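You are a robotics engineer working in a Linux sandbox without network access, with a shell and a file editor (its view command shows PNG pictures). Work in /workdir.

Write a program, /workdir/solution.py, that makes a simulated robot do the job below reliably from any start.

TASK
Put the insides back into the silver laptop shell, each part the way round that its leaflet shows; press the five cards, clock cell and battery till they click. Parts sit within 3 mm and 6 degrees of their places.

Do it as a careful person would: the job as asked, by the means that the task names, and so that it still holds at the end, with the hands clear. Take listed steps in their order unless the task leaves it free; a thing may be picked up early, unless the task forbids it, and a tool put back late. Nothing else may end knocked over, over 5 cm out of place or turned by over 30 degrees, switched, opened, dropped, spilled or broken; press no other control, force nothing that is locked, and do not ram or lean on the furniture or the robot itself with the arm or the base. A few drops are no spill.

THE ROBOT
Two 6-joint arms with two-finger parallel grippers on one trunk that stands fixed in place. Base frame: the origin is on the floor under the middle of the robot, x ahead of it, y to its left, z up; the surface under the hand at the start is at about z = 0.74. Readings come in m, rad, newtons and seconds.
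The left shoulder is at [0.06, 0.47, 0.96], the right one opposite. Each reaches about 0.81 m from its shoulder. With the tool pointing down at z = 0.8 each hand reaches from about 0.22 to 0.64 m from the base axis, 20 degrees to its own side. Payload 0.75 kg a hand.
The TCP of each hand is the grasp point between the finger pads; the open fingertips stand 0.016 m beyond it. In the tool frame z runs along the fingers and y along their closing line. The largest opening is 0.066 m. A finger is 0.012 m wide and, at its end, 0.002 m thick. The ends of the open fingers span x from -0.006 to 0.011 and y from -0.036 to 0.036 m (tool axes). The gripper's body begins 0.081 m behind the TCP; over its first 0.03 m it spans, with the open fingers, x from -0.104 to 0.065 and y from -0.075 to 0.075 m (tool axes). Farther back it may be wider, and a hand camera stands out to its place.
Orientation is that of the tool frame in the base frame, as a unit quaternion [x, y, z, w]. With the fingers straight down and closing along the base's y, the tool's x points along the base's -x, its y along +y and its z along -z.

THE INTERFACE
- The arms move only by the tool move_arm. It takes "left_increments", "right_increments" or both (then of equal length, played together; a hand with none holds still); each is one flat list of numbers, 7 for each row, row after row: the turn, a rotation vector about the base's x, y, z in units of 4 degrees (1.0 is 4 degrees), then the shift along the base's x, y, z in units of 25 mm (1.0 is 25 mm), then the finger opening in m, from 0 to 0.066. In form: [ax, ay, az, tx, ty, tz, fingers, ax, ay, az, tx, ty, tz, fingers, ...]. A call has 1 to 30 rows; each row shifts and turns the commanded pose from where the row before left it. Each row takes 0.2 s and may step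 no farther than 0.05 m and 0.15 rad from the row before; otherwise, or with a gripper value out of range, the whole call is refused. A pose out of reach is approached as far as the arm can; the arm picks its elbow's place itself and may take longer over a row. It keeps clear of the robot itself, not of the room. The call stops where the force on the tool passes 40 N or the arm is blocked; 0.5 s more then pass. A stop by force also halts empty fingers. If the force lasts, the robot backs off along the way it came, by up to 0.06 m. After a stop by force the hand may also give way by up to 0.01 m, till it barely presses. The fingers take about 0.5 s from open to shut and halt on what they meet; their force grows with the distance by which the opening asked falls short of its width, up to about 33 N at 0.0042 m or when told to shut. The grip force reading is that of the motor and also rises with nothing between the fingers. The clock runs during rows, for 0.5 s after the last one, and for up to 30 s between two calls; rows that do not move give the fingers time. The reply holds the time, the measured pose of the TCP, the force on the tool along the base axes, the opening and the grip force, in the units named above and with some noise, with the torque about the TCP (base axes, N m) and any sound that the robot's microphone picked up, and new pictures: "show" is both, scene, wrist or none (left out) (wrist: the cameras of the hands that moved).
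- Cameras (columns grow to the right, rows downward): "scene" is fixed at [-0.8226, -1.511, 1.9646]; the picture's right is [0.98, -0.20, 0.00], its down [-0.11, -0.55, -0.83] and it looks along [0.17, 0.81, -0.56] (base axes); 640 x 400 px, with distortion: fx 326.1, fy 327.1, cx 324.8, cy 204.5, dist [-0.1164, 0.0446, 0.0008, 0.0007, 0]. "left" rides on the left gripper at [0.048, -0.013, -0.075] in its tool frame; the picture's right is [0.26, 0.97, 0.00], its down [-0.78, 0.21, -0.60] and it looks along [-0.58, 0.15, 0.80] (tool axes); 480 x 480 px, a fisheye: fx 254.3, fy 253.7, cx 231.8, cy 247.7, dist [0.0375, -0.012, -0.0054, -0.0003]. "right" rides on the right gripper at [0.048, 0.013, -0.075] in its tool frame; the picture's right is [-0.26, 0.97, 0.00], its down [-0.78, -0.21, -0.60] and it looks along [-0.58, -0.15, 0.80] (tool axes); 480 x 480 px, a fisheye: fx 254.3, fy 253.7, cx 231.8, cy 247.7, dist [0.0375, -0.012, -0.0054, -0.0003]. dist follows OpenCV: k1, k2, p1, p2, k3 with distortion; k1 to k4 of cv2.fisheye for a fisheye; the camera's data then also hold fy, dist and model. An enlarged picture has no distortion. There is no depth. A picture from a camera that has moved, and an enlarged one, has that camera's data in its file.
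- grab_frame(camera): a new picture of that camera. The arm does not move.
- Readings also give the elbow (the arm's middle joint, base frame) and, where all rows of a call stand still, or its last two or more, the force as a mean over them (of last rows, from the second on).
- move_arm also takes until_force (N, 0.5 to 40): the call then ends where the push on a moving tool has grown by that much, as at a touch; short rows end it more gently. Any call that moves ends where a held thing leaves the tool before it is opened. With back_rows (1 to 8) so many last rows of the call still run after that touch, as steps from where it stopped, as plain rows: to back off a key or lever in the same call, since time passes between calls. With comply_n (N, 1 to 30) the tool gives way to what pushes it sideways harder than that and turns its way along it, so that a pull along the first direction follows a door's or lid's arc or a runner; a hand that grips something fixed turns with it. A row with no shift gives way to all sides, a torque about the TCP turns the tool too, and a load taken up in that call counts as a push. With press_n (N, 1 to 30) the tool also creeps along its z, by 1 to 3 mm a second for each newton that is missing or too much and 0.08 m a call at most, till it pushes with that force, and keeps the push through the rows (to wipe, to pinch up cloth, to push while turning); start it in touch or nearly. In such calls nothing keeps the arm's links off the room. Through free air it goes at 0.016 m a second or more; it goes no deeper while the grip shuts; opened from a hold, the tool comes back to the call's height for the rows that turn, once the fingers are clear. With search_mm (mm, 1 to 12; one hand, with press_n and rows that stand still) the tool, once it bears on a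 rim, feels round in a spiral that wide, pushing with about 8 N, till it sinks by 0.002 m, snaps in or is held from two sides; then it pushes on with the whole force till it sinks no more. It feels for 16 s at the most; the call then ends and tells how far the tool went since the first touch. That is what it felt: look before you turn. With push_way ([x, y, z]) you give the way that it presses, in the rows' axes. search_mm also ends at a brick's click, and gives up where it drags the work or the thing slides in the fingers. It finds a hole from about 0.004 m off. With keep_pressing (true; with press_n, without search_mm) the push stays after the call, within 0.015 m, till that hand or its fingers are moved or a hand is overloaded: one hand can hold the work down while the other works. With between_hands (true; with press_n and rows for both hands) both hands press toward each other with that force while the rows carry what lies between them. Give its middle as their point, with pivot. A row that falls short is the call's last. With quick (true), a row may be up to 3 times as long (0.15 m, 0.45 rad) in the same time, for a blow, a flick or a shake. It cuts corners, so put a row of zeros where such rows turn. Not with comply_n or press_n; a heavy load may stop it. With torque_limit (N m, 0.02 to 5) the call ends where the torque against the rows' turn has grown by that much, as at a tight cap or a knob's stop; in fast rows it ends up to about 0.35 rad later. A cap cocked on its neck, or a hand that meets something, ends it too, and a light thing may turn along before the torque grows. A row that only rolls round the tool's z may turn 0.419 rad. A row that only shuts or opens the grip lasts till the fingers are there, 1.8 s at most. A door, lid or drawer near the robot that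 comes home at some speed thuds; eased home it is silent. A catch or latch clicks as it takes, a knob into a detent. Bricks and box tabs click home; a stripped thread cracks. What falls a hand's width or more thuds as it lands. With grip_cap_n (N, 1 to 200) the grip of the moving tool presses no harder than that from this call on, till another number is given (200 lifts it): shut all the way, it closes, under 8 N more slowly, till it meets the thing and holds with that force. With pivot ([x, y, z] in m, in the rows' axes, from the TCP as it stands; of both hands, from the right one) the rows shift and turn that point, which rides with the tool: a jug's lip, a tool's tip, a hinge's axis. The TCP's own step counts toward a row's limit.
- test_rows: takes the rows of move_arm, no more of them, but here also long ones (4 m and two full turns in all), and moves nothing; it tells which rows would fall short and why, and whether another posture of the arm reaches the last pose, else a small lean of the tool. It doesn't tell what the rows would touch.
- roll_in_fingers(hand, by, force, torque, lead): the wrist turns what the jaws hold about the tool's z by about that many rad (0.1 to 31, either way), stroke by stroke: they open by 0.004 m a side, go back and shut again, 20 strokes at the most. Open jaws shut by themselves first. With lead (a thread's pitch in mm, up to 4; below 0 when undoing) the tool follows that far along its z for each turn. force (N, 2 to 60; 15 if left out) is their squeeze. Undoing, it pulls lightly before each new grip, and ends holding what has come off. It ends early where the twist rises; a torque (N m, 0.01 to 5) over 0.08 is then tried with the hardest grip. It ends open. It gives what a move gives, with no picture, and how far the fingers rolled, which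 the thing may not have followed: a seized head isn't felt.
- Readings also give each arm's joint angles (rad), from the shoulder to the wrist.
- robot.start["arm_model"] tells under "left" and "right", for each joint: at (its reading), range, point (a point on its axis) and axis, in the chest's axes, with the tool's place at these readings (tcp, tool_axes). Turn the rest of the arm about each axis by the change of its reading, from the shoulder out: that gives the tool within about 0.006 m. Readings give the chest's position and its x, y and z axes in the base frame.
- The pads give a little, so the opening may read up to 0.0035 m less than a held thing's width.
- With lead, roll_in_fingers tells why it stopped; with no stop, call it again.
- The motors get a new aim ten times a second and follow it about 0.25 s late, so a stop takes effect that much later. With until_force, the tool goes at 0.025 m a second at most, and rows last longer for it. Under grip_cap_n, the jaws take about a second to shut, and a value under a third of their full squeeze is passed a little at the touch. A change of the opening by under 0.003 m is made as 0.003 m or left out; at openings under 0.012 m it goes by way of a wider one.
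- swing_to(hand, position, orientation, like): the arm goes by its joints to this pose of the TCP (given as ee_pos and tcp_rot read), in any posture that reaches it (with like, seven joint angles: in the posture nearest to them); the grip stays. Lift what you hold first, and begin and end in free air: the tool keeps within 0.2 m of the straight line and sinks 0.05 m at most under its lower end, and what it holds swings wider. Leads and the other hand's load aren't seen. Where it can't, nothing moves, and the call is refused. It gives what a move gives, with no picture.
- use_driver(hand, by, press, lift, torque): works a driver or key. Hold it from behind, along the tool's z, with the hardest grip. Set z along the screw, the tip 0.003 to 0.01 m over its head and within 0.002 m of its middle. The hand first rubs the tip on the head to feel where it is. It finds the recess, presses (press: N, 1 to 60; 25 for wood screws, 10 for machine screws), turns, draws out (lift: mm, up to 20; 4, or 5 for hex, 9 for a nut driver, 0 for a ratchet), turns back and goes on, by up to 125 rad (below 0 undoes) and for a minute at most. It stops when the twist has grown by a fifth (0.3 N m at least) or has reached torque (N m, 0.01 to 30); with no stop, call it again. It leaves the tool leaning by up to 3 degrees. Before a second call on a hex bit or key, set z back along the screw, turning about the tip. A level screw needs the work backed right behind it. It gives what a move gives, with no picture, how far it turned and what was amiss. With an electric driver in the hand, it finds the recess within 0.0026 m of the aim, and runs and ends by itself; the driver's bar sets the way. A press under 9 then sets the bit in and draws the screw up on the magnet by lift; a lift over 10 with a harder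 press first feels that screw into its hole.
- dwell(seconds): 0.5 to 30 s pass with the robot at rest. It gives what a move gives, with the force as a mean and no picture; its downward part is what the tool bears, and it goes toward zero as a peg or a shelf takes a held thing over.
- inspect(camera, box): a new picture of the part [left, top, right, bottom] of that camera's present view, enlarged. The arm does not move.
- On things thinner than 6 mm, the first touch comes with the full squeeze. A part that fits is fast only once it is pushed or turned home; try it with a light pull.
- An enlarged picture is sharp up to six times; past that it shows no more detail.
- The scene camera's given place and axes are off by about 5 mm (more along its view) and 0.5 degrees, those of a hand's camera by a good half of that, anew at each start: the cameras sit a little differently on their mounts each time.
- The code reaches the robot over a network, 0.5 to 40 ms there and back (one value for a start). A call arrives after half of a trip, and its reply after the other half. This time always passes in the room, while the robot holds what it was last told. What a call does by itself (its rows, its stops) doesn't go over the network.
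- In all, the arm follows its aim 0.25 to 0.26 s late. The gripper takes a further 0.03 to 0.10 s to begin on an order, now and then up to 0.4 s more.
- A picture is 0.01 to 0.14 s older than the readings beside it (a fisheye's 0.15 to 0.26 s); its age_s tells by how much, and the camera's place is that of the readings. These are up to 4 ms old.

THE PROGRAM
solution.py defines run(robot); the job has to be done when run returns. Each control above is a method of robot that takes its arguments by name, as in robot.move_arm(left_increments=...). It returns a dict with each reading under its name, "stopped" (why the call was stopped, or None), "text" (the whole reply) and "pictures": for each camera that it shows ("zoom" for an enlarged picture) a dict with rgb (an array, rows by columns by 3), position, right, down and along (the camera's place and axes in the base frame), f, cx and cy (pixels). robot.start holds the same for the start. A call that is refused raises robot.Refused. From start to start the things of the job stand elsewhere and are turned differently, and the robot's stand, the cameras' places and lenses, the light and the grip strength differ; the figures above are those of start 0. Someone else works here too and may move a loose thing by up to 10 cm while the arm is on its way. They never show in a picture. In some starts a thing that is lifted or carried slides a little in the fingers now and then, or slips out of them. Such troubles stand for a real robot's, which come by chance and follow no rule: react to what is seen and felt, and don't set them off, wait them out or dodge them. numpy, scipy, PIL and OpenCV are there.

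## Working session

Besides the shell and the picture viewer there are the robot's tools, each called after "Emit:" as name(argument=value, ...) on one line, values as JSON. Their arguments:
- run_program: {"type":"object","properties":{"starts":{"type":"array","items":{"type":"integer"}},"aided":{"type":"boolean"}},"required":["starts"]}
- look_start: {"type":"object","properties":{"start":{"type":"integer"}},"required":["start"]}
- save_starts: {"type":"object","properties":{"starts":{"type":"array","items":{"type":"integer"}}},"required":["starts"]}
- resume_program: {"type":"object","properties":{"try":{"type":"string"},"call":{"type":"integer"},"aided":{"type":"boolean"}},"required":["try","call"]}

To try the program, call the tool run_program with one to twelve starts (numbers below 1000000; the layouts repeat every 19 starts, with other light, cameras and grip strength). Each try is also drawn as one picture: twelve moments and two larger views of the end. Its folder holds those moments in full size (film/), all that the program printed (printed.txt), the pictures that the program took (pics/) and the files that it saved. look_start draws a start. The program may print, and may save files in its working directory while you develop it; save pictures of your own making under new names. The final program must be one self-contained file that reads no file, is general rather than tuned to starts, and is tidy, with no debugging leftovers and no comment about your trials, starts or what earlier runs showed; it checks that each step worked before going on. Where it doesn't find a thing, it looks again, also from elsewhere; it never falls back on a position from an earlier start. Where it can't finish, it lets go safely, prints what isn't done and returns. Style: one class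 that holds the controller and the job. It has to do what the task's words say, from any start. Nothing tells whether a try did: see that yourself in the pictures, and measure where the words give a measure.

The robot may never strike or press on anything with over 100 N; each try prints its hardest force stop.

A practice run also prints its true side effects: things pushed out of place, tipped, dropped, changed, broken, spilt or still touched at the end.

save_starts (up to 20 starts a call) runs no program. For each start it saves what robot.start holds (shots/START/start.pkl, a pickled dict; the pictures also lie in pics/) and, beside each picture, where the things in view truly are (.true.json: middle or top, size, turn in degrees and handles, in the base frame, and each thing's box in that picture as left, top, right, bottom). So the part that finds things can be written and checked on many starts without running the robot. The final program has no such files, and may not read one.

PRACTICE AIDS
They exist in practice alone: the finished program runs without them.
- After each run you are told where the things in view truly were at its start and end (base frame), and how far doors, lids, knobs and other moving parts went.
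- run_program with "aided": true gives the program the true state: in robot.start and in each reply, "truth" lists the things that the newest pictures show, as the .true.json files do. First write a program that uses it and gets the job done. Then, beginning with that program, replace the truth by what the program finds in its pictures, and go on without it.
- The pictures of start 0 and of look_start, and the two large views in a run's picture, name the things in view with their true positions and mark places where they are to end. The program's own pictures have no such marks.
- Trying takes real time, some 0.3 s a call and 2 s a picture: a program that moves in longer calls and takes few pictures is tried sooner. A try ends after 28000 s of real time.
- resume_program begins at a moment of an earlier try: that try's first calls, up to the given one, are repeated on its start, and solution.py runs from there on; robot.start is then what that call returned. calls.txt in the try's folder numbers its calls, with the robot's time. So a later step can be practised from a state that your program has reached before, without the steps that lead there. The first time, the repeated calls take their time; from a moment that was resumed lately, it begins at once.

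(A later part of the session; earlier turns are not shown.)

```bash
cd /workdir; cat src/c_vision.py
```

```text
# Seeing. A view is an undistorted picture with its camera's pose; its fourth channel tells what is not hidden.

def project(view, points):
    local = apply(inverse(view.camera), points)
    return local[..., :2] / np.maximum(local[..., 2:], 1e-4) * view.focal + view.centre


def sample(image, pixels):
    pixels = np.clip(pixels, -9, 9999).astype(np.float32)
    return cv2.remap(image, pixels[..., 0], pixels[..., 1], cv2.INTER_LINEAR)


def tones(rgb):
    return np.log(np.asarray(rgb, np.float32) + 14)


def daylight(image, before):
    """How far the tones of the mat lie from its own colour; `before` where too little of it shows."""
    red, green, blue = np.moveaxis(image[::3, ::3, :3], 2, 0)
    mat = (blue - red > .25) & (green - red > .12) & (green > 4.3)
    return np.median(image[::3, ::3, :3][mat], 0) - tones(COLOURS['mat']) if mat.mean() > .15 else before


def make_view(picture, camera, light):
    image = np.dstack([tones(picture['rgb']), np.ones(picture['rgb'].shape[:2], np.float32)])
    return SimpleNamespace(image=image, camera=camera, focal=picture['f'], centre=np.array([picture['cx'], picture['cy']]),
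                           light=daylight(image, light))


def hide(view, bodies):
    """The view with convex bodies, given by their corners, marked as hiding what lies behind them."""
    mask = np.ones(view.image.shape[:2], np.uint8)
    for body in bodies:
        depth = apply(inverse(view.camera), body)[:, 2:] - .015
        ahead = depth[:, 0] > 0
        if ahead.any():
            cuts = body[ahead, None] + (body[~ahead] - body[ahead, None]) * depth[ahead, None] / (depth[ahead, None] - depth[~ahead])
            outline = project(view, np.vstack([body[ahead], cuts.reshape(-1, 3)]))
            cv2.fillConvexPoly(mask, cv2.convexHull(np.int32(np.clip(outline, -3e4, 3e4))), 0)
    image = view.image.copy()
    image[..., 3] *= mask
    return SimpleNamespace(**{**vars(view), 'image': image})


def cast(eye, points):
    """Where the rays from the eye through the points meet the plane z = 0."""
    return eye[:2] + (points[..., :2] - eye[:2]) * eye[2] / np.maximum(eye[2] - points[..., 2:], 1e-3)


def paint(solids, eye, origin, size, step):
    """The face seen at each cell of the plane z = 0: 2 i + 1 on top of solid i, 2 i + 2 on its side, else 0."""
    faces = np.zeros(np.ceil(size[::-1] / step).astype(int) + 1, np.int16)
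    levels = sorted({z for solid in solids for z in (solid.low, solid.high)})

    def fill(points, face):
        outline = np.rint((cast(eye, points) - origin) / step * 8).astype(np.int32)
        cv2.fillConvexPoly(faces, cv2.convexHull(outline), face, shift=3)

    for below, above in zip(levels[:1] + levels, levels):
        for index, solid in enumerate(solids):
            if solid.low <= below < above <= solid.high:
                fill(np.vstack([level(solid, below), level(solid, above)]), 2 * index + 2)
        for index, solid in enumerate(solids):
            if solid.high == above:
                fill(level(solid, above), 2 * index + 1)
    return faces


def edges(solids):
    """Start, end and solid of all level edges, and whether each is an upper one."""
    rings = [(index, level(solid, z), z == solid.high) for index, solid in enumerate(solids) for z in dict.fromkeys((solid.high, solid.low))]
    return (np.vstack([ring for _, ring, _ in rings]), np.vstack([np.roll(ring, -1, 0) for _, ring, _ in rings]),
            np.concatenate([[index] * len(ring) for index, ring, _ in rings]),
            np.concatenate([[upper] * len(ring) for _, ring, upper in rings]))


PROFILE = 4


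def match_edges(solids, place, view, step, reach):
    """For points on the visible edges: how well the picture agrees at each shift across the edge, in steps."""
    start, end, owner, upper = edges(solids)
    length = norm(end - start)
    ends = np.cumsum(length)
    at = np.arange(step, ends[-1], np.clip(ends[-1] / 1200, 2 * step, 7 * step))
    edge = np.searchsorted(ends, at)
    share = 1 - (ends[edge] - at) / length[edge]
    points = start[edge] + (end - start)[edge] * share[:, None]
    normals = np.cross(unit(end - start), UP)[edge]
    eye = apply(inverse(place), view.camera[:3, 3])
    keep = sample(view.image[..., 3], project(view, apply(place, points))[None])[0] > .99
    keep &= (upper[edge] | (((eye - points) * normals).sum(1) > 0)) & (norm(eye - points) < 2.5 * (eye[2] - points[:, 2]))
    if keep.sum() < 8:
        return None
    edge, share, points, normals = edge[keep], share[keep], points[keep], normals[keep]
    spots = cast(eye, points)
    origin = spots.min(0) - (PROFILE + 3) * step
    faces = paint(solids, eye, origin, np.ptp(spots, axis=0) + (2 * PROFILE + 6) * step, step / 3)
    fine = np.arange(-3 * PROFILE - 3, 3 * PROFILE + 4)
    cells = np.rint((spots - origin)[:, None] * 3 / step + fine[:, None] * normals[:, None, :2]).astype(int)
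    faces = faces[cells[..., 1], cells[..., 0]]
    keep = (faces[:, 3 * PROFILE + 1] - 1) // 2 == owner[edge]
    if keep.sum() < 8:
        return None
    edge, share, points, normals, spots, faces = (values[keep] for values in (edge, share, points, normals, spots, faces))

    pixel = np.median(norm(eye - points)) / view.focal
    image = cv2.GaussianBlur(view.image, (0, 0), max(.5, .7 * step / pixel))
    shifts = np.arange(-reach - PROFILE, reach + PROFILE + 1)
    line = np.c_[spots, np.zeros(len(spots))][:, None] + shifts[:, None] * normals[:, None] * step
    real = np.mean([sample(image, project(view, apply(place, line + np.cross(normals, UP)[:, None] * step * side)))
                    for side in (-1, 0, 1)], 0)
    palette = tones([(0, 0, 0)] + [np.multiply(COLOURS[solid.colour], shade) for solid in solids for shade in (1, .45)])
    drawn = palette[faces]
    tops = faces[:, 3:-3:3] % 2 == 1
    light = np.median((real[:, reach:-reach, :3] - drawn[:, 3:-3:3])[tops], 0) if tops.any() else np.zeros(3)
    tint = light - view.light - np.mean(light - view.light)
    drawn += light - tint * max(0, 1 - .12 / (norm(tint) + 1e-6))
    mirrors = np.array([False] + [solid.colour == 'metal' for solid in solids for _ in SIDES])[faces]
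    sheen = palette[faces] + (np.median(real[:, :reach + 2, :3].mean(2), 1)[:, None] - palette[faces].mean(2))[..., None]
    drawn = np.where(mirrors[..., None], sheen, drawn)
    drawn = np.where(((faces == 0) | mirrors & (faces % 2 == 0))[..., None], real[:, -3:, :3].mean(1)[:, None], drawn)
    drawn = gaussian_filter1d(drawn, 2.6, axis=1)[:, 3:-3:3]

    taper = np.hanning(2 * PROFILE + 2)[1:-1]
    expected = np.diff(drawn, axis=1)
    found = sliding_window_view(np.diff(real[..., :3], axis=1), 2 * PROFILE, axis=1)
    contrast = np.einsum('ntc,ntc,t->n', expected, expected, taper)[:, None]
    energy = np.einsum('nkct,nkct,t->nk', found, found, taper)
    scores = np.einsum('ntc,nkct,t->nk', expected, found, taper) / np.sqrt((contrast + 1e-6) * (energy + .03 * contrast + 4e-4))
    clear = sliding_window_view(real[..., 3], 2 * PROFILE + 1, axis=1)[..., 1:-1].min(2) > .95
    keep = clear[:, reach] & (contrast[:, 0] > np.where(mirrors.any(1), .003, .012))
    depth = eye[2] - points[:, 2:]
    pull = (normals + UP * ((points - eye) * normals).sum(1)[:, None] / depth) * eye[2] / depth / step
    return SimpleNamespace(scores=(scores * clear)[keep], rows=np.c_[pull, np.cross(points, pull)][keep], owner=owner[edge][keep],
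                           edge=edge[keep], share=share[keep], points=points[keep]) if keep.sum() >= 8 else None


def pick_peaks(scores, expected, spread):
    """The best shift near the expected one in each row of scores, and its score."""
    reach, rows = scores.shape[1] // 2, np.arange(len(scores))
    before, middle, after = scores[:, :-2], scores[:, 1:-1], scores[:, 2:]
    shifts = np.arange(1 - reach, reach) + np.clip((after - before) / np.maximum(4 * middle - 2 * before - 2 * after, 1e-6), -.5, .5)
    peaks = np.where((middle >= before) & (middle > after), np.maximum(middle, 0), 0)
    best = np.argmax(peaks ** 3 / (1 + ((shifts - expected[:, None]) / spread) ** 2), 1)
    return shifts[rows, best], peaks[rows, best]


def best_slide(scores, rows, doubt):
    """The shift and turn in the plane, out of a lattice of them, that brings the most edges into agreement."""
    reach = scores.shape[1] // 2
    span = np.minimum(reach / np.maximum(np.percentile(np.abs(rows), 90, axis=0), 1e-9), 2.5 * doubt)
    lattice = np.mgrid[-1:1:13j, -1:1:13j, 0:1, 0:1, 0:1, -1:1:9j].reshape(6, -1).T * span
    shifts = np.clip(np.rint(lattice @ rows.T).astype(int), -reach - 1, reach + 1)
    gains = np.pad(np.maximum(scores, 0) ** 3, ((0, 0), (1, 1)))
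    return lattice[np.argmax(gains[np.arange(len(rows)), shifts + reach + 1].sum(1) - np.square(lattice / doubt).sum(1) / 2)]


def fit(solids, guess, views, doubt, error=4 * MM):
    """Fits a shape's pose to its edges in the views. `doubt` is the guess's spread along and about its own axes."""
    finest = max(.2 * MM, min(1.25 * apply(inverse(guess), view.camera[:3, 3])[2] / view.focal for view in views))
    coarsest = max(error / 8, finest)
    steps = np.geomspace(coarsest, finest, int(np.log(coarsest / finest) / np.log(2.2) + 1.9))
    place, prior = guess, np.diag(1 / np.square(doubt))
    for stage, step in enumerate([coarsest, *steps[1:], finest]):
        matches = [match for view in views for match in [match_edges(solids, place, view, step, 6 if stage else 10)] if match]
        if not matches:
            return SimpleNamespace(pose=guess, quality=0, count=0, information=np.zeros((6, 6)))
        scores, rows, owner = (np.concatenate([getattr(match, key) for match in matches]) for key in ('scores', 'rows', 'owner'))
        back = difference(inverse(place) @ guess, np.eye(4))
        change = np.zeros(6) if stage else best_slide(scores, rows, np.array(doubt))
        for spread in (3, 3, 2, 2, 1.5, 1, .8, .8):
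            shifts, peaks = pick_peaks(scores, rows @ change, spread)
            weights = np.clip(2 * peaks - .7, 0, 1) / (1 + ((shifts - rows @ change) / spread) ** 2) ** 2 / (2 + len(rows) / 100)
            information = rows.T * weights @ rows
            change = np.linalg.solve(information + prior, rows.T * weights @ shifts + prior @ back)
        place = place @ nudged(np.eye(4), change)
    agrees = (peaks > .55) & (np.abs(shifts - rows @ change) < 1.8)
    weights = 1 / np.sqrt(np.bincount(owner)[owner] + 4)
    return SimpleNamespace(pose=place, quality=agrees @ weights / weights.sum(), count=agrees.sum(), information=information)


def refit(solids, guess, views, doubt, error=4 * MM):
    """A fit that, as long as it comes out poor, is begun anew from beside the guess."""
    best = fit(solids, guess, views, doubt, error)
    score = 1.45 * best.quality * best.count
    for x, y in ((1, 0), (-1, 0), (0, 1), (0, -1)):
        if best.quality < .75:
            again = fit(solids, guess @ flat(.7 * error * x, .7 * error * y, 0), views, doubt, error / 2)
            if again.quality * again.count > score:
                best, score = again, again.quality * again.count
    return best


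def doubts(kind, shift, height, tilt, yaw):
    """The spread of a guess. The round cell shows no turn, and a plate on edge shows little of its height and tilt."""
    if 'upright' in kind:
        shift, height, tilt = shift + .002, height / 5, tilt / 5
    return [shift, shift, height, tilt, tilt, .001 if 'cell' in kind else yaw]


def rectified(view, place, xs, ys):
    """The view on a grid in a plane."""
    scale = view.focal / norm(view.camera[:3, 3] - place[:3, 3])
    image = cv2.GaussianBlur(view.image, (0, 0), max(.3, .45 * (xs[1] - xs[0]) * scale))
    return sample(image, project(view, apply(place, np.dstack([*np.meshgrid(xs, ys), np.zeros((len(ys), len(xs)))]))))


def marking(view, solid, place):
    """How sharply the tones on top of a solid change."""
    xs, ys = (np.arange(-.8 * half, .8 * half, .25 * MM) for half in solid.outline.max(0))
    image = rectified(view, place @ flat(0, 0, solid.high), xs, ys)
    seen = (cv2.erode(image[..., 3], np.ones((9, 9))) > .99) & (np.hypot(*np.meshgrid(xs / xs[0], ys / ys[0])) < 1)
    return np.percentile(np.abs(image[..., 1] - cv2.GaussianBlur(image[..., 1], (0, 0), 3))[seen], 98) if seen.any() else 0


def face_up(view, found):
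    return found.quality > .55 and marking(view, SHAPES[found.kind][0], found.pose) > (.04 if found.kind == 'cell' else .12)


def handedness(view, place):
    """How much more a hinge looks like the right one than like the left one, in standard deviations."""
    view = hide(view, [apply(place, corners([solid])) for solid in SHAPES['hinge'][1:]])
    image = rectified(view, place @ flat(0, 0, .002), MM * np.arange(-15, 16), MM * np.arange(-17, 18))
    seen = cv2.erode(np.float32(image[..., 3] > .99), np.ones((3, 3)))
    fine, coarse = (cv2.GaussianBlur(image[..., 1] * seen, (0, 0), size) / (cv2.GaussianBlur(seen, (0, 0), size) + 1e-6)
                    for size in (.7, 2.5))
    pattern = np.vstack([-MOTTLING[::-1, ::-1], np.zeros((7, 15)), MOTTLING]) * seen[1::2, 1::2]
    return (np.tanh((fine - coarse) / .015)[1::2, 1::2] * pattern).sum() / (np.linalg.norm(pattern) + 1e-6)


SHINY = ('silver', 'steel', 'metal', 'chrome', 'brass', 'black', 'soot')
HUES = np.float32([[1 / 3, 1, 0], [1 / 3, -1, -1], [1 / 3, 0, 1]])


def survey(view, centre, half, step):
    """The hues on a level square round a point, the light taken from the mat."""
    image = rectified(view, pose(centre), *[np.arange(-half, half, step)] * 2)
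    hues = np.moveaxis((image[..., :3] - view.light) @ HUES, 2, 0).astype(np.float16, order='C')
    return SimpleNamespace(hues=hues, seen=image[..., 3] > .99, known=np.zeros_like(hues[0]), origin=centre - (half, half, 0), step=step)


def likeness(plan, name):
    """How much each cell of a survey is like a colour or, without a name, like the background."""
    known = np.float32(plan.known)
    if not name:
        return np.max([likeness(plan, 'mat'), likeness(plan, 'pink'), known], 0)
    hue = tones(COLOURS[name]) @ HUES
    spread = np.float32([.3 if name in SHINY else .22, *(.06 + .12 * norm(hue[1:])) * np.array([1, 1.3])])
    like = plan.seen / (1 + np.square((plan.hues - hue[:, None, None]) / spread[:, None, None]).sum(0) / 5) ** 2
    return np.where(known > 0, like * np.clip(.25 + 3 * (like - known), .25, 1), like)


def discount(plan, eye, things):
    """Makes what a survey shows of known things count as background."""
    solids = join(moved(thing.solids, flat(0, 0, -plan.origin[2]) @ thing.pose) for thing in things)
    cells = len(plan.seen)
    faces = paint(solids, eye - UP * plan.origin[2], plan.origin[:2], np.full(2, cells * plan.step), plan.step)[:cells, :cells]
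    colours = np.array([-1] + [list(COLOURS).index(solid.colour) for solid in solids for _ in SIDES])[faces]
    for index, name in enumerate(COLOURS):
        if index in colours:
            like = likeness(SimpleNamespace(hues=plan.hues, seen=plan.seen, known=0), name)
            plan.known = np.maximum(plan.known, np.float16(like * cv2.dilate(np.uint8(colours == index), np.ones((5, 5)))))


@cache
def stencils(kind, step):
    """For each turn of a shape and each of its colours: plus where the colour should be, minus round about."""
    solids = SHAPES[kind]
    radius = norm(corners(solids)[:, :2]).max()
    cells = 2 * int(radius / step + 4.5) + 1
    middle = (4 * cells - 1) / 2
    faces = paint(solids, UP * 99, np.full(2, -middle * step / 4), np.full(2, cells * step), step / 4)[:4 * cells, :4 * cells]
    names = np.array([''] + [solid.colour for solid in solids for _ in SIDES])[faces]
    around = cv2.dilate(np.uint8(faces > 0), np.ones((25, 25))) > 0
    areas = {name: around & (names == name) for name in sorted(set(names.flat)) if (names == name).sum() > 16 * 14}
    shares = np.sqrt([area.sum() for area in areas.values()])
    weights = np.dstack([area / area.sum() - .7 * (around & ~area) / (around & ~area).sum() for area in areas.values()])
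    weights = 16 * weights.astype(np.float32)
    yaws = np.linspace(0, 360, 4 * int(radius / step * .7 + 1), endpoint=False)
    turned = (cv2.warpAffine(weights, cv2.getRotationMatrix2D((middle, middle), -yaw, 1), weights.shape[:2]) for yaw in yaws)
    turned = [cv2.split(cv2.resize(stencil, (cells, cells), interpolation=cv2.INTER_AREA)) for stencil in turned]
    return list(areas), shares / shares.sum(), np.radians(yaws), turned


def summits(scores, count, radius):
    """The highest scores that lie apart from each other, with their columns and rows."""
    for _ in range(count):
        row, column = np.unravel_index(scores.argmax(), scores.shape)
        yield scores[row, column], column, row
        cv2.circle(scores, (int(column), int(row)), int(radius), -1, -1)


def search(kind, plan, count=2):
    """The places in a survey that look most like a kind of thing, as (score, x, y, yaw)."""
    radius = norm(corners(SHAPES[kind])[:, :2]).max()
    shrink = max(1, int(np.sqrt(radius * .7 * MM) / 2.2 / plan.step + .5))
    step = plan.step * shrink
    names, shares, yaws, turned = stencils(kind, round(step, 5))
    size = len(plan.seen) // shrink
    layers = [likeness(plan, name)[:size * shrink, :size * shrink] for name in names]
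    layers = [np.pad(cv2.resize(layer, (size, size), interpolation=cv2.INTER_AREA), len(turned[0][0]) // 2) for layer in layers]
    scores = np.float32([sum(share * np.log(.08 + np.maximum(cv2.matchTemplate(layer, stencil, cv2.TM_CCORR), 0))
                             for layer, stencil, share in zip(layers, stencil_set, shares)) for stencil_set in turned])
    return [(score, *plan.origin[:2] + np.array([column, row]) * step + (step - plan.step) / 2, yaws[scores[:, row, column].argmax()])
            for score, column, row in summits(np.exp(scores.max(0)), count, .7 * radius / step)]


def circles(view, centre, half, count=2):
    """The same for the cell, which mirrors the room and is known by its round outline alone."""
    step = .7 * MM
    line = np.arange(-half, half, step)
    image = rectified(view, pose(centre), line, line)
    slopes = np.array([100 * cv2.Sobel(image[..., :3], -1, *order) for order in ((1, 0), (0, 1))])
    dx, dy = np.int16(np.take_along_axis(slopes, np.square(slopes).sum(0).argmax(2)[None, ..., None], 3)[..., 0])
    lines = (cv2.Canny(dx, dy, 10, 20, L2gradient=True) > 0) & (cv2.erode(image[..., 3], np.ones((5, 5))) > .99)
    y, x = np.mgrid[-18:19, -18:19] * step
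    ring = np.clip(2 - np.abs(np.hypot(x, y) - .01) / (.65 * MM), 0, 1) / 100
    scores = sum(cv2.filter2D(np.float32(lines * wave(2 * np.arctan2(dy, dx))), -1, ring * wave(2 * np.arctan2(y, x)))
                 for wave in (np.cos, np.sin))
    return [(score, centre[0] + line[column], centre[1] + line[row], 0.) for score, column, row in summits(scores, count, 12)]
```

```bash
cd /workdir; cat src/m_motion.py src/n_look.py
```

```text
WIDEST = .066
TABLE = .74
ROOM = .26
TIP = pose((.003, 0, .0165))
LENS = {'left': np.array([.045, -.013, -.0915]), 'right': np.array([.045, .013, -.0915])}
LANDMARKS = MM * np.array([(-115, 80, 8), (110, 85, 8), (-115, -25, 8), (135, -90, 8), (55, -80, 8), (45, 45, 8), (-80, -95, 8)])
POSTURES = (0, 5), (0, -20), (0, 42), (70, 18), (140, -8), (-70, 30), (-140, -8), (0, 30), (35, 42)
ERROR_SPREAD = np.r_[np.tile([.02, .01, .01, .04, .04, .04, .003, .003, .003, .006, .006, .006], 2), .1, .1, .001, .0002, .0002, .2]
SWEEP = (.29, .13), (.48, .11), (.67, .11), (.67, .32), (.48, .32), (.29, .32), (.29, .53), (.48, .53), (.67, .53)
# Points of the gripper that have to keep before the face of the robot's stand, or above its top and the arms' bases on it.
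BULK = MM * np.array([*product((-105, 55), (-20, 20), (-110, -134, -158)), *product((-24, 21), (-65, 65), (-35, -78, -121))])
STAND, STAND_TOP, BASE_TOP = .181, .845, .891
TUCKED = .3, 1.85, 0, 1
PARKED = {hand: pose((.3, SHOULDER[hand][1], .93), tool_axes(0)) for hand in HANDS}


class LaptopAssembler:
    """Puts the parts back into the laptop. A step that does not work out raises a RuntimeError and is tried anew."""

    def __init__(self, robot):
        self.robot = robot
        self.reading = robot.start
        self.troubles = RuntimeError, ValueError, cv2.error, robot.Refused
        self.offsets = {hand: np.zeros(6) for hand in HANDS}
        self.mount = {hand: np.eye(4) for hand in HANDS}
        self.optics = {hand: (picture['f'], (picture['cx'], picture['cy']), self.lens(hand, picture))
                       for hand in HANDS for picture in [robot.start['pictures'][hand]]}
        self.table = TABLE
        self.shell = SimpleNamespace(kind='shell', solids=SHAPES['shell'], pose=None)
        self.parts = []
        for kind, base, x, y, z, yaw in STEPS:
            base = next(thing for thing in (self.shell, *self.parts) if thing.kind == base)
            self.parts.append(SimpleNamespace(kind=kind, solids=SHAPES[kind], pose=None, base=base, placed=False, clicked=False,
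                                              trouble='its turn did not come', lying=None, shunned=[], misses=0,
                                              home=flat(x * MM, y * MM, z * MM, yaw * DEG)))
        self.clutter = []
        self.mat = None
        self.bare = []
        self.barred = []
        self.tried_berths = []
        self.dropped = set()
        self.clicks = 0
        self.held = {hand: None for hand in HANDS}
        self.light = {hand: 0 for hand in HANDS}
        self.blur = {hand: 5 * MM for hand in HANDS}
        self.opening = {hand: WIDEST for hand in HANDS}
        self.aim = {hand: self.joints(hand) + slack(hand, self.joints(hand))[0] for hand in HANDS}

    # Moving. All poses are those of the point between the fingertips.

    def joints(self, hand):
        rough = np.array(self.reading[hand + '_joint angles'])[[0, 1, 3, 4, 5, 6]] * MIRROR[hand]
        tool = pose(self.reading[hand + '_ee_pos'], Rotation.from_quat(self.reading[hand + '_tcp_rot']).as_matrix())
        fine = backward(hand, tool, rough)
        return fine if np.abs(fine - rough).max() < .03 else rough

    def tip(self, hand):
        return forward(hand, self.joints(hand) + self.offsets[hand])[0] @ TIP

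    def solve(self, hand, tip, near=None):
        return backward(hand, tip @ inverse(TIP), near) - self.offsets[hand]

    def line(self, hand, goals, pace, start=None, near=None):
        """Joint angles along straight lines through the goals, one set for each row."""
        start, path = (self.tip(hand), [self.joints(hand)]) if start is None else (start, [near])
        for goal in goals:
            step = difference(goal, start)
            count = int(max(norm(step[:3]) / pace, norm(step[3:]) / min(.11, 10 * pace))) + 1
            for share in np.arange(1, count + 1) / count:
                path.append(self.solve(hand, nudged(start, step * share), path[-1]))
                if np.isnan(path[-1]).any():
                    raise RuntimeError('out of reach')
            start = goal
        return path[1:]

    def play(self, hand, path, push=None, opening=None, wait=0, free=True, **options):
        """Follows joint angles, aiming ahead by the joints' sag and friction and by the force to push with."""
        if opening is not None:
            self.opening[hand] = float(np.clip(opening, 0, WIDEST))
        start = before = self.joints(hand)
        sense, aims = np.zeros(6), []
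        for q, force in zip(path, np.broadcast_to(np.zeros(3) if push is None else push, (len(path), 3))):
            sense = np.clip(sense + (q - before) / .0007, -1, 1)
            sag, band = slack(hand, q)
            aims.append(q + sag + band * sense + force @ forward(hand, q)[1][:3] / STIFFNESS)
            before = q
        stopped = self.send(hand, aims + [aims[-1] if aims else self.aim[hand]] * wait, options)
        q = self.joints(hand)
        sag, band = slack(hand, q)
        if free and not stopped:
            slid = (q - start) * sense > .0015
            lead = self.aim[hand] - q - sag
            self.aim[hand] = self.aim[hand] + .7 * (np.where(slid, band * sense, np.clip(lead, -band, band)) - lead)
        return stopped

    def send(self, hand, aims, options):
        rows, before = [], forward(hand, self.aim[hand])[0]
        for aim in aims:
            after = forward(hand, aim)[0]
            step = difference(after, before)
            count = int(max(norm(step[:3]) / .048, norm(step[3:]) / .145)) + 1
            rows += [[*step[3:] / count / (4 * DEG), *step[:3] / count / .025, self.opening[hand]]] * count
            before = after
        for first in range(0, len(rows), 30):
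            increments = [float(value) for row in rows[first:first + 30] for value in row]
            self.reading = self.robot.move_arm(**{hand + '_increments': increments}, **options)
            self.clicks += any(sound in self.reading['text'] for sound in ('snap', 'click'))
            if self.reading['stopped']:
                self.aim[hand] = self.joints(hand)
                if self.held[hand] and 'left the tool' in self.reading['stopped']:
                    self.lose(hand)
                return self.reading['stopped']
        self.aim[hand] = aims[-1]

    def move(self, hand, *goals, pace=.02, **options):
        return self.play(hand, self.line(hand, goals, pace), **options)

    def steering(self, hand, goal):
        """What the held part, or else the fingertips, lack to a goal in x, y, z and turn, and the joint steps for each of these.
        The shoulder does the upright part, and the wrist, which has the least friction, the rest."""
        place = self.tip(hand) @ self.held[hand].place if self.held[hand] else self.tip(hand)
        tool, jacobian = forward(hand, self.joints(hand) + self.offsets[hand])
        jacobian[:3] += np.cross(jacobian[3:].T, (place - tool)[:3, 3]).T
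        steps, rows = np.eye(6)[:, [1, 3, 4, 5]], [0, 1, 2, 5]
        return difference(goal, place)[rows], steps @ np.linalg.inv((jacobian @ steps)[rows])

    def bearing(self, hand):
        """The upward force that the shoulder feels, its own friction included."""
        force = np.array(self.reading.get(hand + '_mean force', self.reading[hand + '_ft_force']))
        lever = apply(self.tip(hand), (0, 0, -HAND)) - SHOULDER[hand]
        return force[2] - lever[2] * (force[:2] @ lever[:2]) / (lever[:2] @ lever[:2])

    def hover(self, hand, tip):
        """Comes down slowly to a pose; gives the bearing beyond which the hand can be taken to touch something."""
        self.move(hand, tip, pace=.004, wait=2)
        heavy = self.held[hand] and HANDLING[self.held[hand].part.kind].squeeze > 50
        return np.clip(self.bearing(hand), 0 if heavy else 2.2, 4) + 2.5

    def lower(self, hand, goal, stop, rim, touch):
        """Lets the hand down to a height over a goal, or till it touches, and gives the height reached.
        It is lined up with the goal by the time that it passes the height of a rim."""
        patience = 5
        for _ in range(40):
            miss, steps = self.steering(hand, goal)
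            height = -miss[2]
            if height < stop + .4 * MM or self.bearing(hand) > touch:
                break
            sink = min(height - stop, max(1.1 * MM, (height - (rim if height > rim - 1.5 * MM else max(stop, 0))) / 2))
            sink = min(sink, 3 * MM) if self.held[hand] else sink
            if height < rim - 1.5 * MM and self.held[hand]:
                miss *= 0
            elif patience and rim < height < rim + 2.5 * MM and norm(miss[:2]) + .02 * abs(miss[3]) > .45 * MM:
                sink, patience = 0, patience - 1
            self.send(hand, [self.aim[hand] + steps @ (miss * (.7, .7, 0, .7) - (0, 0, sink, 0))] * 3, {})
            if "robot's body" in self.reading['text']:
                self.barred.append(self.tip(hand))
                raise RuntimeError('the arm would meet the robot')
        return height

    def hop(self, hand, goal, rise):
        """Lifts the hand a little and leaves it ready to come down toward a goal."""
        miss, steps = self.steering(hand, goal)
        aim = self.aim[hand] + steps @ (miss * (1, 1, 0, 1) + (0, 0, rise, 0))
        over = aim + steps[:, 2] * 1.5 * MM - 2 * slack(hand, self.joints(hand))[1] * (0, 1, 0, 0, 0, 0)
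        self.send(hand, [over, over, (over + aim) / 2, aim, aim, aim], {})

    def headroom(self, hand, tips):
        """How far the gripper keeps from the robot's own stand, as a share of a safe distance."""
        x, y, z = np.moveaxis(apply(tips, BULK), -1, 0)
        top = np.where(np.abs(y - SHOULDER[hand][1]) < .06, BASE_TOP, STAND_TOP)
        return np.minimum(np.maximum((x - STAND) / .02, (z - top) / .04).min(-1), 1)

    def allowed(self, hand, tips, margin=.02):
        """Whether the arm reaches poses with its gripper clear of the table and of the robot's own stand."""
        free = self.headroom(hand, tips) > 0
        for tip in self.barred:
            free &= (norm((tips - tip)[..., :3, 3]) > .04) | (norm(norm((tips - tip)[..., :3, :3])) > .3)
        lowest = (tips[..., 2, :3] @ BODY.T).min(-1) + tips[..., 2, 3]
        return free & (lowest > self.table + .022) & (leeway(self.solve(hand, tips)) > margin)

    def ceiling(self, points, reach):
        """A height that is safely above all that lies within reach of some points."""
        tops = [apply(thing.pose, corners(thing.solids))[:, 2].max() for thing in self.things(*self.clutter)
                if norm(points[..., :2] - thing.pose[:2, 3]).min() < reach]
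        top = max(tops, default=self.table)
        return top + np.clip(.6 * (top - self.table), .018, .035)

    def bulk(self, hand, tips):
        """Points of a hand and of its load at some poses."""
        hold = self.held[hand]
        load = [apply(hold.place, corners(hold.part.solids))] if hold else []
        return apply(tips, np.vstack([gripper(self.opening[hand]), *load]))

    def brushes(self, hand, tips):
        """Whether a hand or its load would come near the leaflet at some poses."""
        return clearance(self.bulk(hand, tips), [thing for thing in self.clutter if thing.kind == 'leaflet']) < .012

    def raised(self, hand, tip, height):
        """A pose with the hand and its load above a height, drawn in as far as the arm's reach needs."""
        rise = max(0, height - self.bulk(hand, tip)[:, 2].min())
        inward = unit((SHOULDER[hand] - tip[:3, 3]) * (1, 1, 0))
        for back in np.arange(0, .15, .005):
            goal = shifted(tip, UP * rise + inward * back)
            if leeway(self.solve(hand, goal)) > -.01:
                return goal
        return tip

    def arc(self, hand, start, goal, first, height):
        """Joint angles along a straight line above a height, with the wrist turning the way that its joints allow."""
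        last = self.solve(hand, goal)
        if np.isnan(last).any():
            raise RuntimeError('out of reach')
        count = int(max(norm(goal[:3, 3] - start[:3, 3]) / .035, np.abs(last - first).max() / .12)) + 1
        path = []
        for share in np.arange(1, count + 1) / count:
            q = first + share * (last - first)
            axes = forward(hand, q + self.offsets[hand])[0][:3, :3]
            straight = self.solve(hand, self.raised(hand, pose(start[:3, 3] + share * (goal - start)[:3, 3], axes), height), q)
            path.append(straight if leeway(straight) > -.01 else q)
        return path

    def crossing(self, hand, start, goal, first, height):
        """An arc or, where the leaflet stands in its way, three of them by way of poses with the arm drawn in."""
        path = self.arc(hand, start, goal, first, height)
        if self.brushes(hand, np.array([forward(hand, q + self.offsets[hand])[0] @ TIP for q in path])).any():
            stops = [self.raised(hand, forward(hand, np.r_[q[0], TUCKED, q[5]])[0] @ TIP, height) for q in (first, path[-1])]
            path = [first]
            for before, after in pairwise([start, *stops, goal]):
                path += self.arc(hand, before, after, path[-1], height)
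        return path

    def travel(self, hand, goal, **options):
        """Takes a hand to a pose, above everything on the table and with the other hand out of the way."""
        other = HANDS[hand == 'left']
        if norm(self.tip(other)[:2, 3] - goal[:2, 3]) < .36 and norm(self.tip(other)[:3, 3] - PARKED[other][:3, 3]) > .05:
            self.travel(other, PARKED[other])
        start = self.tip(hand)
        step = difference(goal, start)
        if norm(step[:2]) < .012 and norm(step[3:]) < .15:
            return self.move(hand, goal, **options)
        hold = self.held[hand]
        reach = .12 + (norm(corners(hold.part.solids)).max() if hold else .08)
        height = max(self.table + (.042 if hold else .075), self.ceiling(np.linspace(start[:2, 3], goal[:2, 3], 20), reach))
        first, last = (self.raised(hand, tip, height) for tip in (start, goal))
        path = self.line(hand, [first, first], .015) if first[2, 3] > start[2, 3] else []
        path += self.crossing(hand, first, last, path[-1] if path else self.joints(hand), height)
        path += self.line(hand, [last, goal], .015, last, path[-1]) if last[2, 3] > goal[2, 3] else []
        if self.play(hand, path, **options):
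            raise RuntimeError('the %s arm was stopped on its way' % hand)

    # Looking.

    def lens(self, hand, picture):
        """The pose of a picture's camera relative to the fingertips, before calibration."""
        axes = np.transpose([picture['right'], picture['down'], picture['along']])
        return pose(LENS[hand], forward(hand, self.joints(hand))[0][:3, :3].T @ axes)

    def snapshot(self, hand, point, size):
        """An enlarged view round a point from where the hand is now."""
        (focal, centre, lens), tip = self.optics[hand], self.tip(hand)
        ray = apply(inverse(tip @ self.mount[hand] @ lens), point)
        half = np.clip(focal * np.arctan(size / 2 / norm(ray)), 45, 200)
        middle = centre + unit(ray[:2]) * focal * np.arctan2(norm(ray[:2]), ray[2])
        middle = np.clip(middle, half, 480 - half)
        picture = self.robot.inspect(camera=hand, box=[int(edge) for edge in (*(middle - half), *(middle + half))])['pictures']['zoom']
        joints, given = self.joints(hand), self.lens(hand, picture)
        view = make_view(picture, tip @ self.mount[hand] @ given, self.light[hand])
        vars(view).update(hand=hand, joints=joints, given=given, point=point, size=size)
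        self.light[hand] = view.light
        return hide(view, fingers(tip, self.reading[hand + '_finger_gap'], self.blur[hand]))

    def look(self, point, size, hands=HANDS, distance=.12, wish=None, tilt=.15):
        """Moves a hand's camera over a point and takes a view. `wish` is a heading, from straight out, and a lean."""
        options, floor = [], max(self.table + .058, self.ceiling(point, .16) - .015)
        for hand in hands:
            outward = np.arctan2(*(point - SHOULDER[hand])[1::-1])
            wished = tool_axes(outward + wish[0] * DEG, wish[1] * DEG) if wish else None
            for heading in outward + np.radians([0, 35, -35, 70, -70, 105, -105, 140, -140]):
                for lean in np.radians([-20, -8, 5, 18, 30, 42]):
                    axes = tool_axes(heading, lean)
                    ray = axes @ (-np.sin(tilt), 0, np.cos(tilt))
                    tip = point - axes @ LENS[hand] - ray * max(distance, size * .9)
                    tip = pose(tip + ray / ray[2] * max(0, floor - tip[2]), axes)
                    if self.allowed(hand, tip, .05) and not self.brushes(hand, tip[None])[0]:
                        travel = norm(self.solve(hand, tip) - self.joints(hand))
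                        options.append((norm(turn_vector(axes @ wished.T)) if wish else np.arccos(-ray[2]) + .1 * travel, hand, tip))
        if not options:
            raise RuntimeError('no place to look from')
        _, hand, tip = min(options, key=lambda option: option[0])
        self.travel(hand, tip, wait=3, opening=WIDEST)
        return self.snapshot(hand, point, size)

    def find_shell(self, hand):
        """A first view of the whole shell, and the shell's pose in it."""
        for x, y in ((.39, .04), (.45, -.1), (.45, .18), (.3, 0)):
            point = np.array([x, y, self.table + .006])
            view = self.look(point, .42, [hand], tilt=.1)
            fits = [fit(SHAPES['shell'], flat(x, y, self.table, yaw + half), [view], [.02] * 3 + [.06] * 3, .025)
                    for _, x, y, yaw in search('shell', survey(view, point, .33, .003), 3) for half in (0, np.pi)]
            best = max(fits, key=lambda found: found.quality * found.count)
            if best.quality > .65 and best.count > 120:
                return view, best
        raise RuntimeError('the shell was not found')

    def calibrate(self):
        """Finds the shell, the joints' offsets and the cameras' mounts from views of the shell in many postures."""
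        sightings, errors = [], np.zeros(30)
        for hand in HANDS:
            sightings.append(self.find_shell(hand))
            origin = self.shell.pose if hand != HANDS[0] else flat(*sightings[0][1].pose[:2, 3], TABLE, yaw_of(sightings[0][1].pose))
            errors = self.adjust(sightings, errors * (np.arange(30) < 24), origin)
            marks = apply(self.shell.pose, LANDMARKS)
            marks = marks[np.argsort(norm(marks - SHOULDER[hand]))]
            for mark, wish in zip(marks[[1, 0, 2, 3, 0, 1, 0, 4, 2]], POSTURES):
                view = self.look(mark, .16, [hand], wish=wish)
                found = fit(SHAPES['shell'], self.shell.pose, [view], [.005] * 3 + [.02] * 3, 3 * MM + 2.5 * self.blur[hand])
                if found.quality > .65 and found.count > 80:
                    sightings.append((view, found))
                    errors = self.adjust(sightings, errors, origin)
                    self.blur[hand] = max(.5 * MM, .65 * self.blur[hand])
            if self.blur[hand] > .6 * MM:
                raise RuntimeError('the %s arm could not be calibrated' % hand)

    def adjust(self, sightings, errors, origin):
        """Solves for both arms' joint offsets and camera mounts and for the shell's shift from `origin`."""
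        measured = []
        for view, found in sightings:
            camera = inverse(found.pose) @ view.camera
            focus = pose(camera[:3, 3] - camera[:3, 2] * camera[2, 3] / camera[2, 2])
            lever = np.eye(6)
            lever[:3, 3:] = np.cross(focus[:3, 3], np.eye(3))
            spread = lever @ np.linalg.inv(found.information + np.eye(6)) @ lever.T + np.diag([.3 * MM] * 3 + [.0015] * 3) ** 2
            measured.append((view, inverse(camera) @ focus, inverse(focus), np.linalg.inv(np.linalg.cholesky(spread))))

        def unpack(values, hand):
            first, place = 12 * HANDS.index(hand), pose(LENS[hand])
            return values[first:first + 6], nudged(place, values[first + 6:first + 12]) @ inverse(place)

        def misses(values):
            arms, shell = {hand: unpack(values, hand) for hand in HANDS}, inverse(nudged(origin, values[24:]))
            return np.concatenate([values / ERROR_SPREAD] + [
                weight @ difference(back @ shell @ forward(view.hand, view.joints + arms[view.hand][0])[0] @ TIP
                                    @ arms[view.hand][1] @ view.given @ focus, np.eye(4))
                for view, focus, back, weight in measured])

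        errors = least_squares(misses, errors, loss='soft_l1', f_scale=2, x_scale=.001, ftol=1e-4).x
        for hand in HANDS:
            self.offsets[hand], self.mount[hand] = unpack(errors, hand)
        self.shell.pose = nudged(origin, errors[24:])
        self.table = self.shell.pose[2, 3]
        return errors
```

```bash
cd /workdir; cat src/o_find.py src/p_plan.py src/z_job.py
```

```text
    # Finding the parts.

    def things(self, *without):
        """Everything that is known to lie on the table."""
        without = [*without, *(hold.part for hold in self.held.values() if hold)]
        return [thing for thing in (self.shell, *self.parts, *self.clutter)
                if thing.pose is not None and all(thing is not other for other in without)]

    def assembly(self, base, without=None):
        """A thing and all the parts that it holds."""
        return [base] + join(self.assembly(part, without) for part in self.parts
                             if part.base is base and part.placed and part is not without)

    def masked(self, views, part, *others):
        """The views without what stands higher than a part, and without the brackets that could be taken for its edges."""
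        top = self.middle(part)[2] + MM
        bodies = [apply(thing.pose, corners([solid])) for thing in self.things(part, *others, *self.clutter)
                  for solid in thing.solids[thing.kind in ('shell', 'board'):]
                  if thing.pose[2, 3] + solid.high > top or thing is self.shell and solid.colour == part.solids[0].colour]
        return [hide(view, bodies) for view in views]

    def recognise(self, kind, guess, views, error, method=fit):
        """The best fit of a kind of part near a guess, whichever way round it lies."""
        uneven = clearance(apply(guess, corners(SHAPES[kind]))[None] - UP * .03, [self.shell, *self.clutter])[0] < .003
        doubt, fits = doubts(kind, error, .004, .1 if kind == 'pipe' or uneven and FALLEN.get(kind, kind) in self.dropped else .03, .1), []
        for name in [name for name in FALLEN if FALLEN[name] == FALLEN.get(kind)] or [kind]:
            length, width, _ = np.ptp(corners(SHAPES[name]), axis=0)
            alike = name in EQUAL_TURNS or name in FALLEN or 'upright' in name
            for yaw in range(0, 180 if alike else 360, 90 if abs(length - width) < .0045 and 'cell' not in name else 180):
                fits.append(method(SHAPES[name], guess @ flat(0, 0, 0, yaw * DEG), views, doubt, error))
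                fits[-1].kind = name
        return max(fits, key=lambda found: found.quality + .02 * (found is fits[0]))

    def spot(self, part, views):
        """Seeks a part in wide views, passing over the places where other parts are known to be.
        The cell is too small there for its pose to be fitted."""
        tiny, error = 'cell' in part.kind, .003 if part.kind in FALLEN else .005
        candidates = [(*candidate, view) for view in views
                      for candidate in (circles(view, view.point, view.size / 2) if tiny else search(part.kind, view.plan))]
        alike = ['blower'] if tiny else PINCHES if part.kind in FALLEN else THIN if part.kind in THIN else [part.kind]
        taken = [(other.pose[:2, 3], .006 if other.placed and other.kind in THIN else .02) for other in self.things(part) if other.kind in alike]
        tried, best, beyond = [], None, .06 if part.pose is None else .14
        for score, x, y, yaw, view in sorted(candidates, key=lambda candidate: -candidate[0]):
            if score < .27 or best and score < best.score or len(tried) > 5:
                break
            if any(norm(spot - (x, y)) < radius for spot, radius in taken + tried) or cv2.pointPolygonTest(self.mat, (x, y), True) < -beyond:
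                continue
            tried.append((np.array([x, y]), .02))
            point, eye = np.array([x, y, view.point[2]]), view.camera[:3, 3]
            near = sorted((other for other in views if np.abs(project(other, point) - 240).max() < 220),
                          key=lambda other: unit(point - other.camera[:3, 3])[2])[:3]
            under, top = (self.surface(points, part) for points in (point, apply(flat(x, y, 0, yaw), .7 * footprint(part.solids))))
            padded = part.kind in THIN and under > self.surface(point, part, *self.clutter)
            for z in [self.table + PEDESTAL] * int(padded) + [under] + [top] * int(top > under + .003 and part.kind in self.dropped):
                guess = flat(*(eye + (point - eye) * (eye[2] - z - part.solids[0].high) / (eye[2] - point[2]))[:2], z, yaw)
                found = SimpleNamespace(pose=guess, quality=1) if tiny else self.recognise(part.kind, guess, near, error)
                found.score = score * min(1, found.quality / .75)
                if found.quality > .45 and (not best or (found.score, found.quality) > (best.score, best.quality)):
                    best = found
        if best and best.score > (.75 if tiny else .27 if best.quality > .8 else .36):
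            part.pose = best.pose
            return True
        return False

    def surface(self, points, *without):
        """The height of whatever lies under a point or under several."""
        heights = self.table + np.arange(0, .03, .001)
        free = clearance(np.atleast_2d(points) * (1, 1, 0) + heights[:, None, None] * UP, self.things(*without)) > 0
        return heights[np.argmax(free)]

    def overview(self, x, y, size=.38):
        view = self.look(np.array([x, y, self.table + .008]), size, [HANDS[int(y < 0)]], tilt=0)
        view.plan = survey(view, view.point, size / 2, .001)
        discount(view.plan, view.camera[:3, 3], self.assembly(self.shell) + self.bare)
        return view

    def sweep(self):
        """Looks over the whole table and finds the parts that are not in their places."""
        views = [self.overview(x, y * side) for side in SIDES for x, y in SWEEP]
        self.chart(views)
        loose = [(part, part.pose) for part in self.parts if not part.placed and not part.lying]
        for part, _ in loose:
            part.pose = None
        for part, before in sorted(loose, key=lambda pair: -self.span(pair[0])):
            if not self.spot(part, views):
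                part.pose = before
        return views

    def chart(self, views):
        """Finds the mat, the pink pads and the leaflet."""
        step, origin = .004, np.array([.1, -.8])
        shares, total = np.zeros((2, 400, 400)), np.full((400, 400), 1e-9)
        for view in views:
            plan = survey(view, np.array([.9, 0, self.table]), .8, step)
            ground = np.dstack([*np.meshgrid(*(origin[:, None] + np.arange(400) * step)), np.full((400, 400), self.table)])
            weight = plan.seen * unit(ground - view.camera[:3, 3])[..., 2] ** 16
            shares += weight * [likeness(plan, 'mat'), likeness(plan, 'pink')]
            total += weight

        def patches(mask, size):
            mask = cv2.morphologyEx(np.uint8(mask), cv2.MORPH_OPEN, np.ones((size, size)))
            outlines = cv2.findContours(mask, cv2.RETR_EXTERNAL, cv2.CHAIN_APPROX_SIMPLE)[0]
            return [origin + outline[:, 0] * step for outline in outlines if cv2.contourArea(outline) > 200]

        def thing(kind, outline, slabs):
            outline = cv2.convexHull(np.float32(outline))[:, 0] / MM
            solids = join(prism(outline + (back, 0), 0, high, 'white') for back, high in slabs)
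            return SimpleNamespace(kind=kind, solids=solids, pose=flat(0, 0, self.table))

        mat, pink = shares / total > .35
        self.mat = cv2.convexHull(np.float32(np.vstack(patches(mat, 7))))
        self.bare = [SimpleNamespace(solids=box(500, side * 200, 800, 400, 0, 0, 'slate'), pose=flat(0, edge, self.table))
                     for side, edge in zip(SIDES, (self.mat[..., 1].min(), self.mat[..., 1].max()))]
        inside = cv2.fillConvexPoly(np.zeros((400, 400), np.uint8), np.int32((self.mat - origin) / step), 1) > 0
        pink = cv2.morphologyEx(np.uint8(pink & inside), cv2.MORPH_CLOSE, np.ones((5, 5))) > 0
        high = PEDESTAL / MM if all(part.placed for part in self.parts if part.kind in THIN) else 5.5
        self.clutter = [thing('pad', cv2.boxPoints(cv2.minAreaRect(np.float32(outline))), [(0, high)]) for outline in patches(pink, 3)]
        self.clutter += [thing('leaflet', outline, [(.3 * high - 12, high) for high in range(40, 360, 40)])
                         for outline in patches(inside & ~mat & ~pink & (total > 1e-6), 17) if outline[:, 0].min() > .6]

    # Planning.

    def strain(self, hand, tips, blind=False):
        """How awkward poses are for an arm and for its camera; infinite where it cannot take them."""
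        above = flat(0, 0, .03) @ tips
        spare = np.minimum(leeway(self.solve(hand, tips)), leeway(self.solve(hand, above)) + .05)
        slant = np.arccos(tips[..., 2, :3] @ unit(LENS[hand]))
        cost = .08 / np.maximum(spare, .01) + np.square(np.maximum(0, slant / DEG - 40) / 15) + 5 * np.square(1 - self.headroom(hand, tips))
        return np.where((spare > .05) & (blind | (slant < 63 * DEG)) & self.allowed(hand, tips), cost, np.inf)

    def crowding(self, part, place, options):
        """The cost of each grip on a part at a place, from the room that the fingers have there."""
        room = clearance(apply(place, options.points), self.things(part))
        return np.where(room > .1 * MM, .8 * MM / (np.maximum(room, 0) + .5 * MM), np.inf)

    def strains(self, places, options):
        """The strain by place, hand and grip."""
        return np.stack([self.strain(hand, places[..., None, :, :] @ options.tips, options.rough) for hand in HANDS], -2)

    def efforts(self, part, place, options):
        return self.strains(place, options) + self.crowding(part, place, options)

    def giving(self, part, home, options):
        """The cost by hand and grip of putting a part in its place. A fallen one is to be tipped over instead, which takes
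        a grip that leans far back, best at the end that goes up; the jack always goes over toward its own x."""
        if part.kind not in FALLEN:
            return self.efforts(part, part.base.pose @ home, options)
        back = options.tips[:, :3, 0]
        able = (back[:, 2] > .38) & ((back[:, 0] < -.5) | (FALLEN[part.kind] != 'jack'))
        return np.tile(np.where(able, 7 - 12 * back[:, 2] + 40 * (back * options.tips[:, :3, 3]).sum(1), np.inf), (2, 1))

    def free_places(self, part):
        """Poses where a part could be put down for a while, on the mat or on the shell's floor."""
        spots = [(x, y, 0) for x in np.arange(-.45, .46, .03) for y in np.arange(-.33, .34, .03) if abs(x) > .2 or abs(y) > .14]
        spots += [(x, y, .004) for x in np.arange(-.16, .17, .02) for y in np.arange(-.093, .1, .0155)]
        spots = [spot for spot in spots for x, y, _ in [apply(self.shell.pose, spot)]
                 if .245 < x < .68 and cv2.pointPolygonTest(self.mat, (x, y), True) > .045]
        places = self.shell.pose @ np.array([flat(*spot, yaw * DEG) for spot in spots for yaw in range(0, 360, 30)])
        points = apply(places, footprint(part.solids, max(.008, norm(corners(part.solids)).max() / 5))) - UP * .02
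        fittings = SimpleNamespace(solids=self.shell.solids[1:], pose=self.shell.pose)
        free = clearance(points, [fittings, *self.things(part, self.shell)]) > .007
        return places[free & ((np.repeat(np.array(spots)[:, 2], 12) > 0) | (clearance(points, [self.shell]) > .007))]

    def tow_path(self, part, place):
        return np.array([nudged(part.pose, difference(place, part.pose) * share) for share in np.linspace(.1, 1, 7)])

    def tow_places(self, part):
        """Poses that a part can be dragged to in a straight line, giving a wide berth to the hinges, which topple easily."""
        paths = np.array([self.tow_path(part, nudged(part.pose, (x, y, 0, 0, 0, yaw * DEG))) for x in np.arange(-.14, .03, .02)
                          for y in np.arange(-.24, .25, .03) for yaw in range(-60, 61, 15)])
        points = apply(paths, footprint(part.solids, .02)) - UP * .02
        wide = clearance(points, [other for other in self.loose(part) if other.kind == 'hinge'], .025)
        return paths[(clearance(points, self.things(part)).min(1) > .006) & (wide.min(1) >= wide[:, 0]), -1]

    def route(self, part, options, taking, away=None):
        """The cheapest next leg of a part's way: a hand, a grip, and the place to put it down at (None for its own).
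        With `away` it is only to be put aside, far from that point."""
        rough, homes = options.rough[0], [part.home @ flat(0, 0, 0, yaw * DEG) for yaw in EQUAL_TURNS.get(part.kind, [0])]
        thin = FALLEN.get(part.kind, part.kind) in THIN
        aside, towed, detour = rough or away is not None, rough and part.kind in TOWING, 6 if thin else 3
        costs = taking + np.array([self.giving(part, home, options) for home in homes]) + (np.inf if aside else 0)
        turned, hand, grip = np.unravel_index(costs.argmin(), costs.shape)
        best = SimpleNamespace(cost=costs.min(), hand=HANDS[hand], grip=grip, relay=None, home=homes[turned])
        places = [] if best.cost < detour + 2 else self.tow_places(part) if towed else self.free_places(part)
        if away is not None:
            places = places[(norm(places[:, :3, 3] - away) > ROOM + .01) & (places[:, 2, 3] < self.table + .002)]
        if len(places):
            later = grips(part.kind)
            giving = np.min([self.giving(part, home, later) for home in homes], 0)
            giving = np.minimum(giving, 8 if aside and np.isfinite(giving).any() else np.inf) + later.costs
            hopes = np.concatenate([(self.strains(some, options) + taking).min((1, 2)) + (self.strains(some, later) + giving).min((1, 2))
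                                    for some in np.array_split(places, len(places) // 40 + 1)])
            for count, index in enumerate(np.argsort(hopes)[:300]):
                if hopes[index] + detour >= best.cost or count > 20 and best.relay is not None:
                    break
                place = places[index]
                costs = taking + self.efforts(part, shifted(place, UP * 1.5 * MM * thin), options)
                for midway in self.tow_path(part, place) if towed else ():
                    costs = costs + self.efforts(part, midway, options) / 100
                cost = costs.min() + (self.efforts(part, place, later) + giving).min() + detour
                if cost < best.cost:
                    hand, grip = np.unravel_index(costs.argmin(), costs.shape)
                    best = SimpleNamespace(cost=cost, hand=HANDS[hand], grip=grip, relay=place)
        best.tip, best.width, best.rough, best.towed = options.tips[best.grip], options.widths[best.grip], rough, towed
        return best

    def plan(self, part, away=None):
        """How to take a part and where to, if at all. One that cannot be pinched well is first brought nearer with a rough grip."""
        for rough in (False, True):
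            options = grips(part.kind, rough)
            taking = self.efforts(part, part.pose, options) + options.costs
            taking += sum(2.5 * np.exp(-np.square(options.tips - tip).sum((1, 2)) / .2) for tip in part.shunned)
            keep = np.flatnonzero(np.isfinite(taking).any(0))
            if len(keep):
                options = SimpleNamespace(**{key: values[keep] for key, values in vars(options).items()})
                leg = self.route(part, options, taking[:, keep], away)
                if np.isfinite(leg.cost):
                    return leg

    # The job.

    def done(self, part):
        return part.placed and (part.clicked or part.kind not in CLICKING)

    def due(self, part):
        """Whether the parts that go under one are in."""
        return all(other.placed for other in self.parts if other.kind in UNDER.get(part.kind, []))

    def let_go(self):
        """Puts down whatever is held, where it was taken from, and lifts the hands."""
        for hand in HANDS:
            with suppress(*self.troubles):
                if self.held[hand]:
                    self.put_down(hand, self.held[hand].part.pose)
            with suppress(*self.troubles):
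                if self.held[hand]:
                    self.release(hand)
                elif self.tip(hand)[2, 3] < self.table + .04:
                    self.withdraw(hand)

    def recover(self, part):
        """After a setback: frees the hands and looks how things stand."""
        self.let_go()
        with suppress(*self.troubles):
            home = (part.base.pose @ part.home)[:3, 3]
            self.follow_shell((self.shell.pose[:3, 3] + 2 * home) / 3)
            if part.pose is not None and not part.lying and norm(part.pose[:2, 3] - home[:2]) < .008:
                self.inspect(part)

    def work_on(self, part):
        """Goes on with one part until it is done or has had too many setbacks."""
        attempts, patience = (32, 8) if part.kind in PLATES or part.lying else (14, 6)
        setbacks = presses = 0
        for _ in range(attempts):
            try:
                if part.placed and presses < 2:
                    presses += 1
                    self.press(part)
                else:
                    part.trouble, presses = 'it would not go into its place', 0
                    self.clear_place(part)
                    self.pair_off(part)
                    self.locate(part)
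                    (self.coax if part.kind in PLATES else self.fetch)(part)
            except self.troubles as trouble:
                part.trouble, setbacks = str(trouble), setbacks + 1
                self.recover(part)
            if self.done(part) or setbacks >= patience or part.pose is None:
                return

    def review(self):
        """Looks again at the parts that are neither latched nor covered."""
        for part in self.parts:
            if part.placed and part.kind not in (*CLICKING, *sum(UNDER.values(), [])):
                part.trouble = 'it has not stayed in its place'
                with suppress(*self.troubles):
                    self.inspect(part)

    def assemble(self, parts, rounds):
        for _ in range(rounds):
            self.sweep()
            for part in parts:
                if not self.done(part) and self.due(part):
                    if part.kind == 'caddy':
                        self.sweep()
                    self.work_on(part)
            self.review()
            if all(map(self.done, parts)):
                return

    def run(self):
        """The tall hinges are easily knocked out, so they wait till all else is in."""
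        try:
            self.calibrate()
            self.assemble([part for part in self.parts if part.kind != 'hinge'], 3)
            self.assemble(self.parts, 2)
        except self.troubles as trouble:
            print('The work broke off: %s.' % trouble)
        self.let_go()
        for hand in HANDS:
            with suppress(*self.troubles):
                self.travel(hand, PARKED[hand], opening=WIDEST)
        for part in self.parts:
            if not self.done(part):
                print('Not done: the %s (%s).' % (part.kind, part.trouble))


def run(robot):
    LaptopAssembler(robot).run()
```

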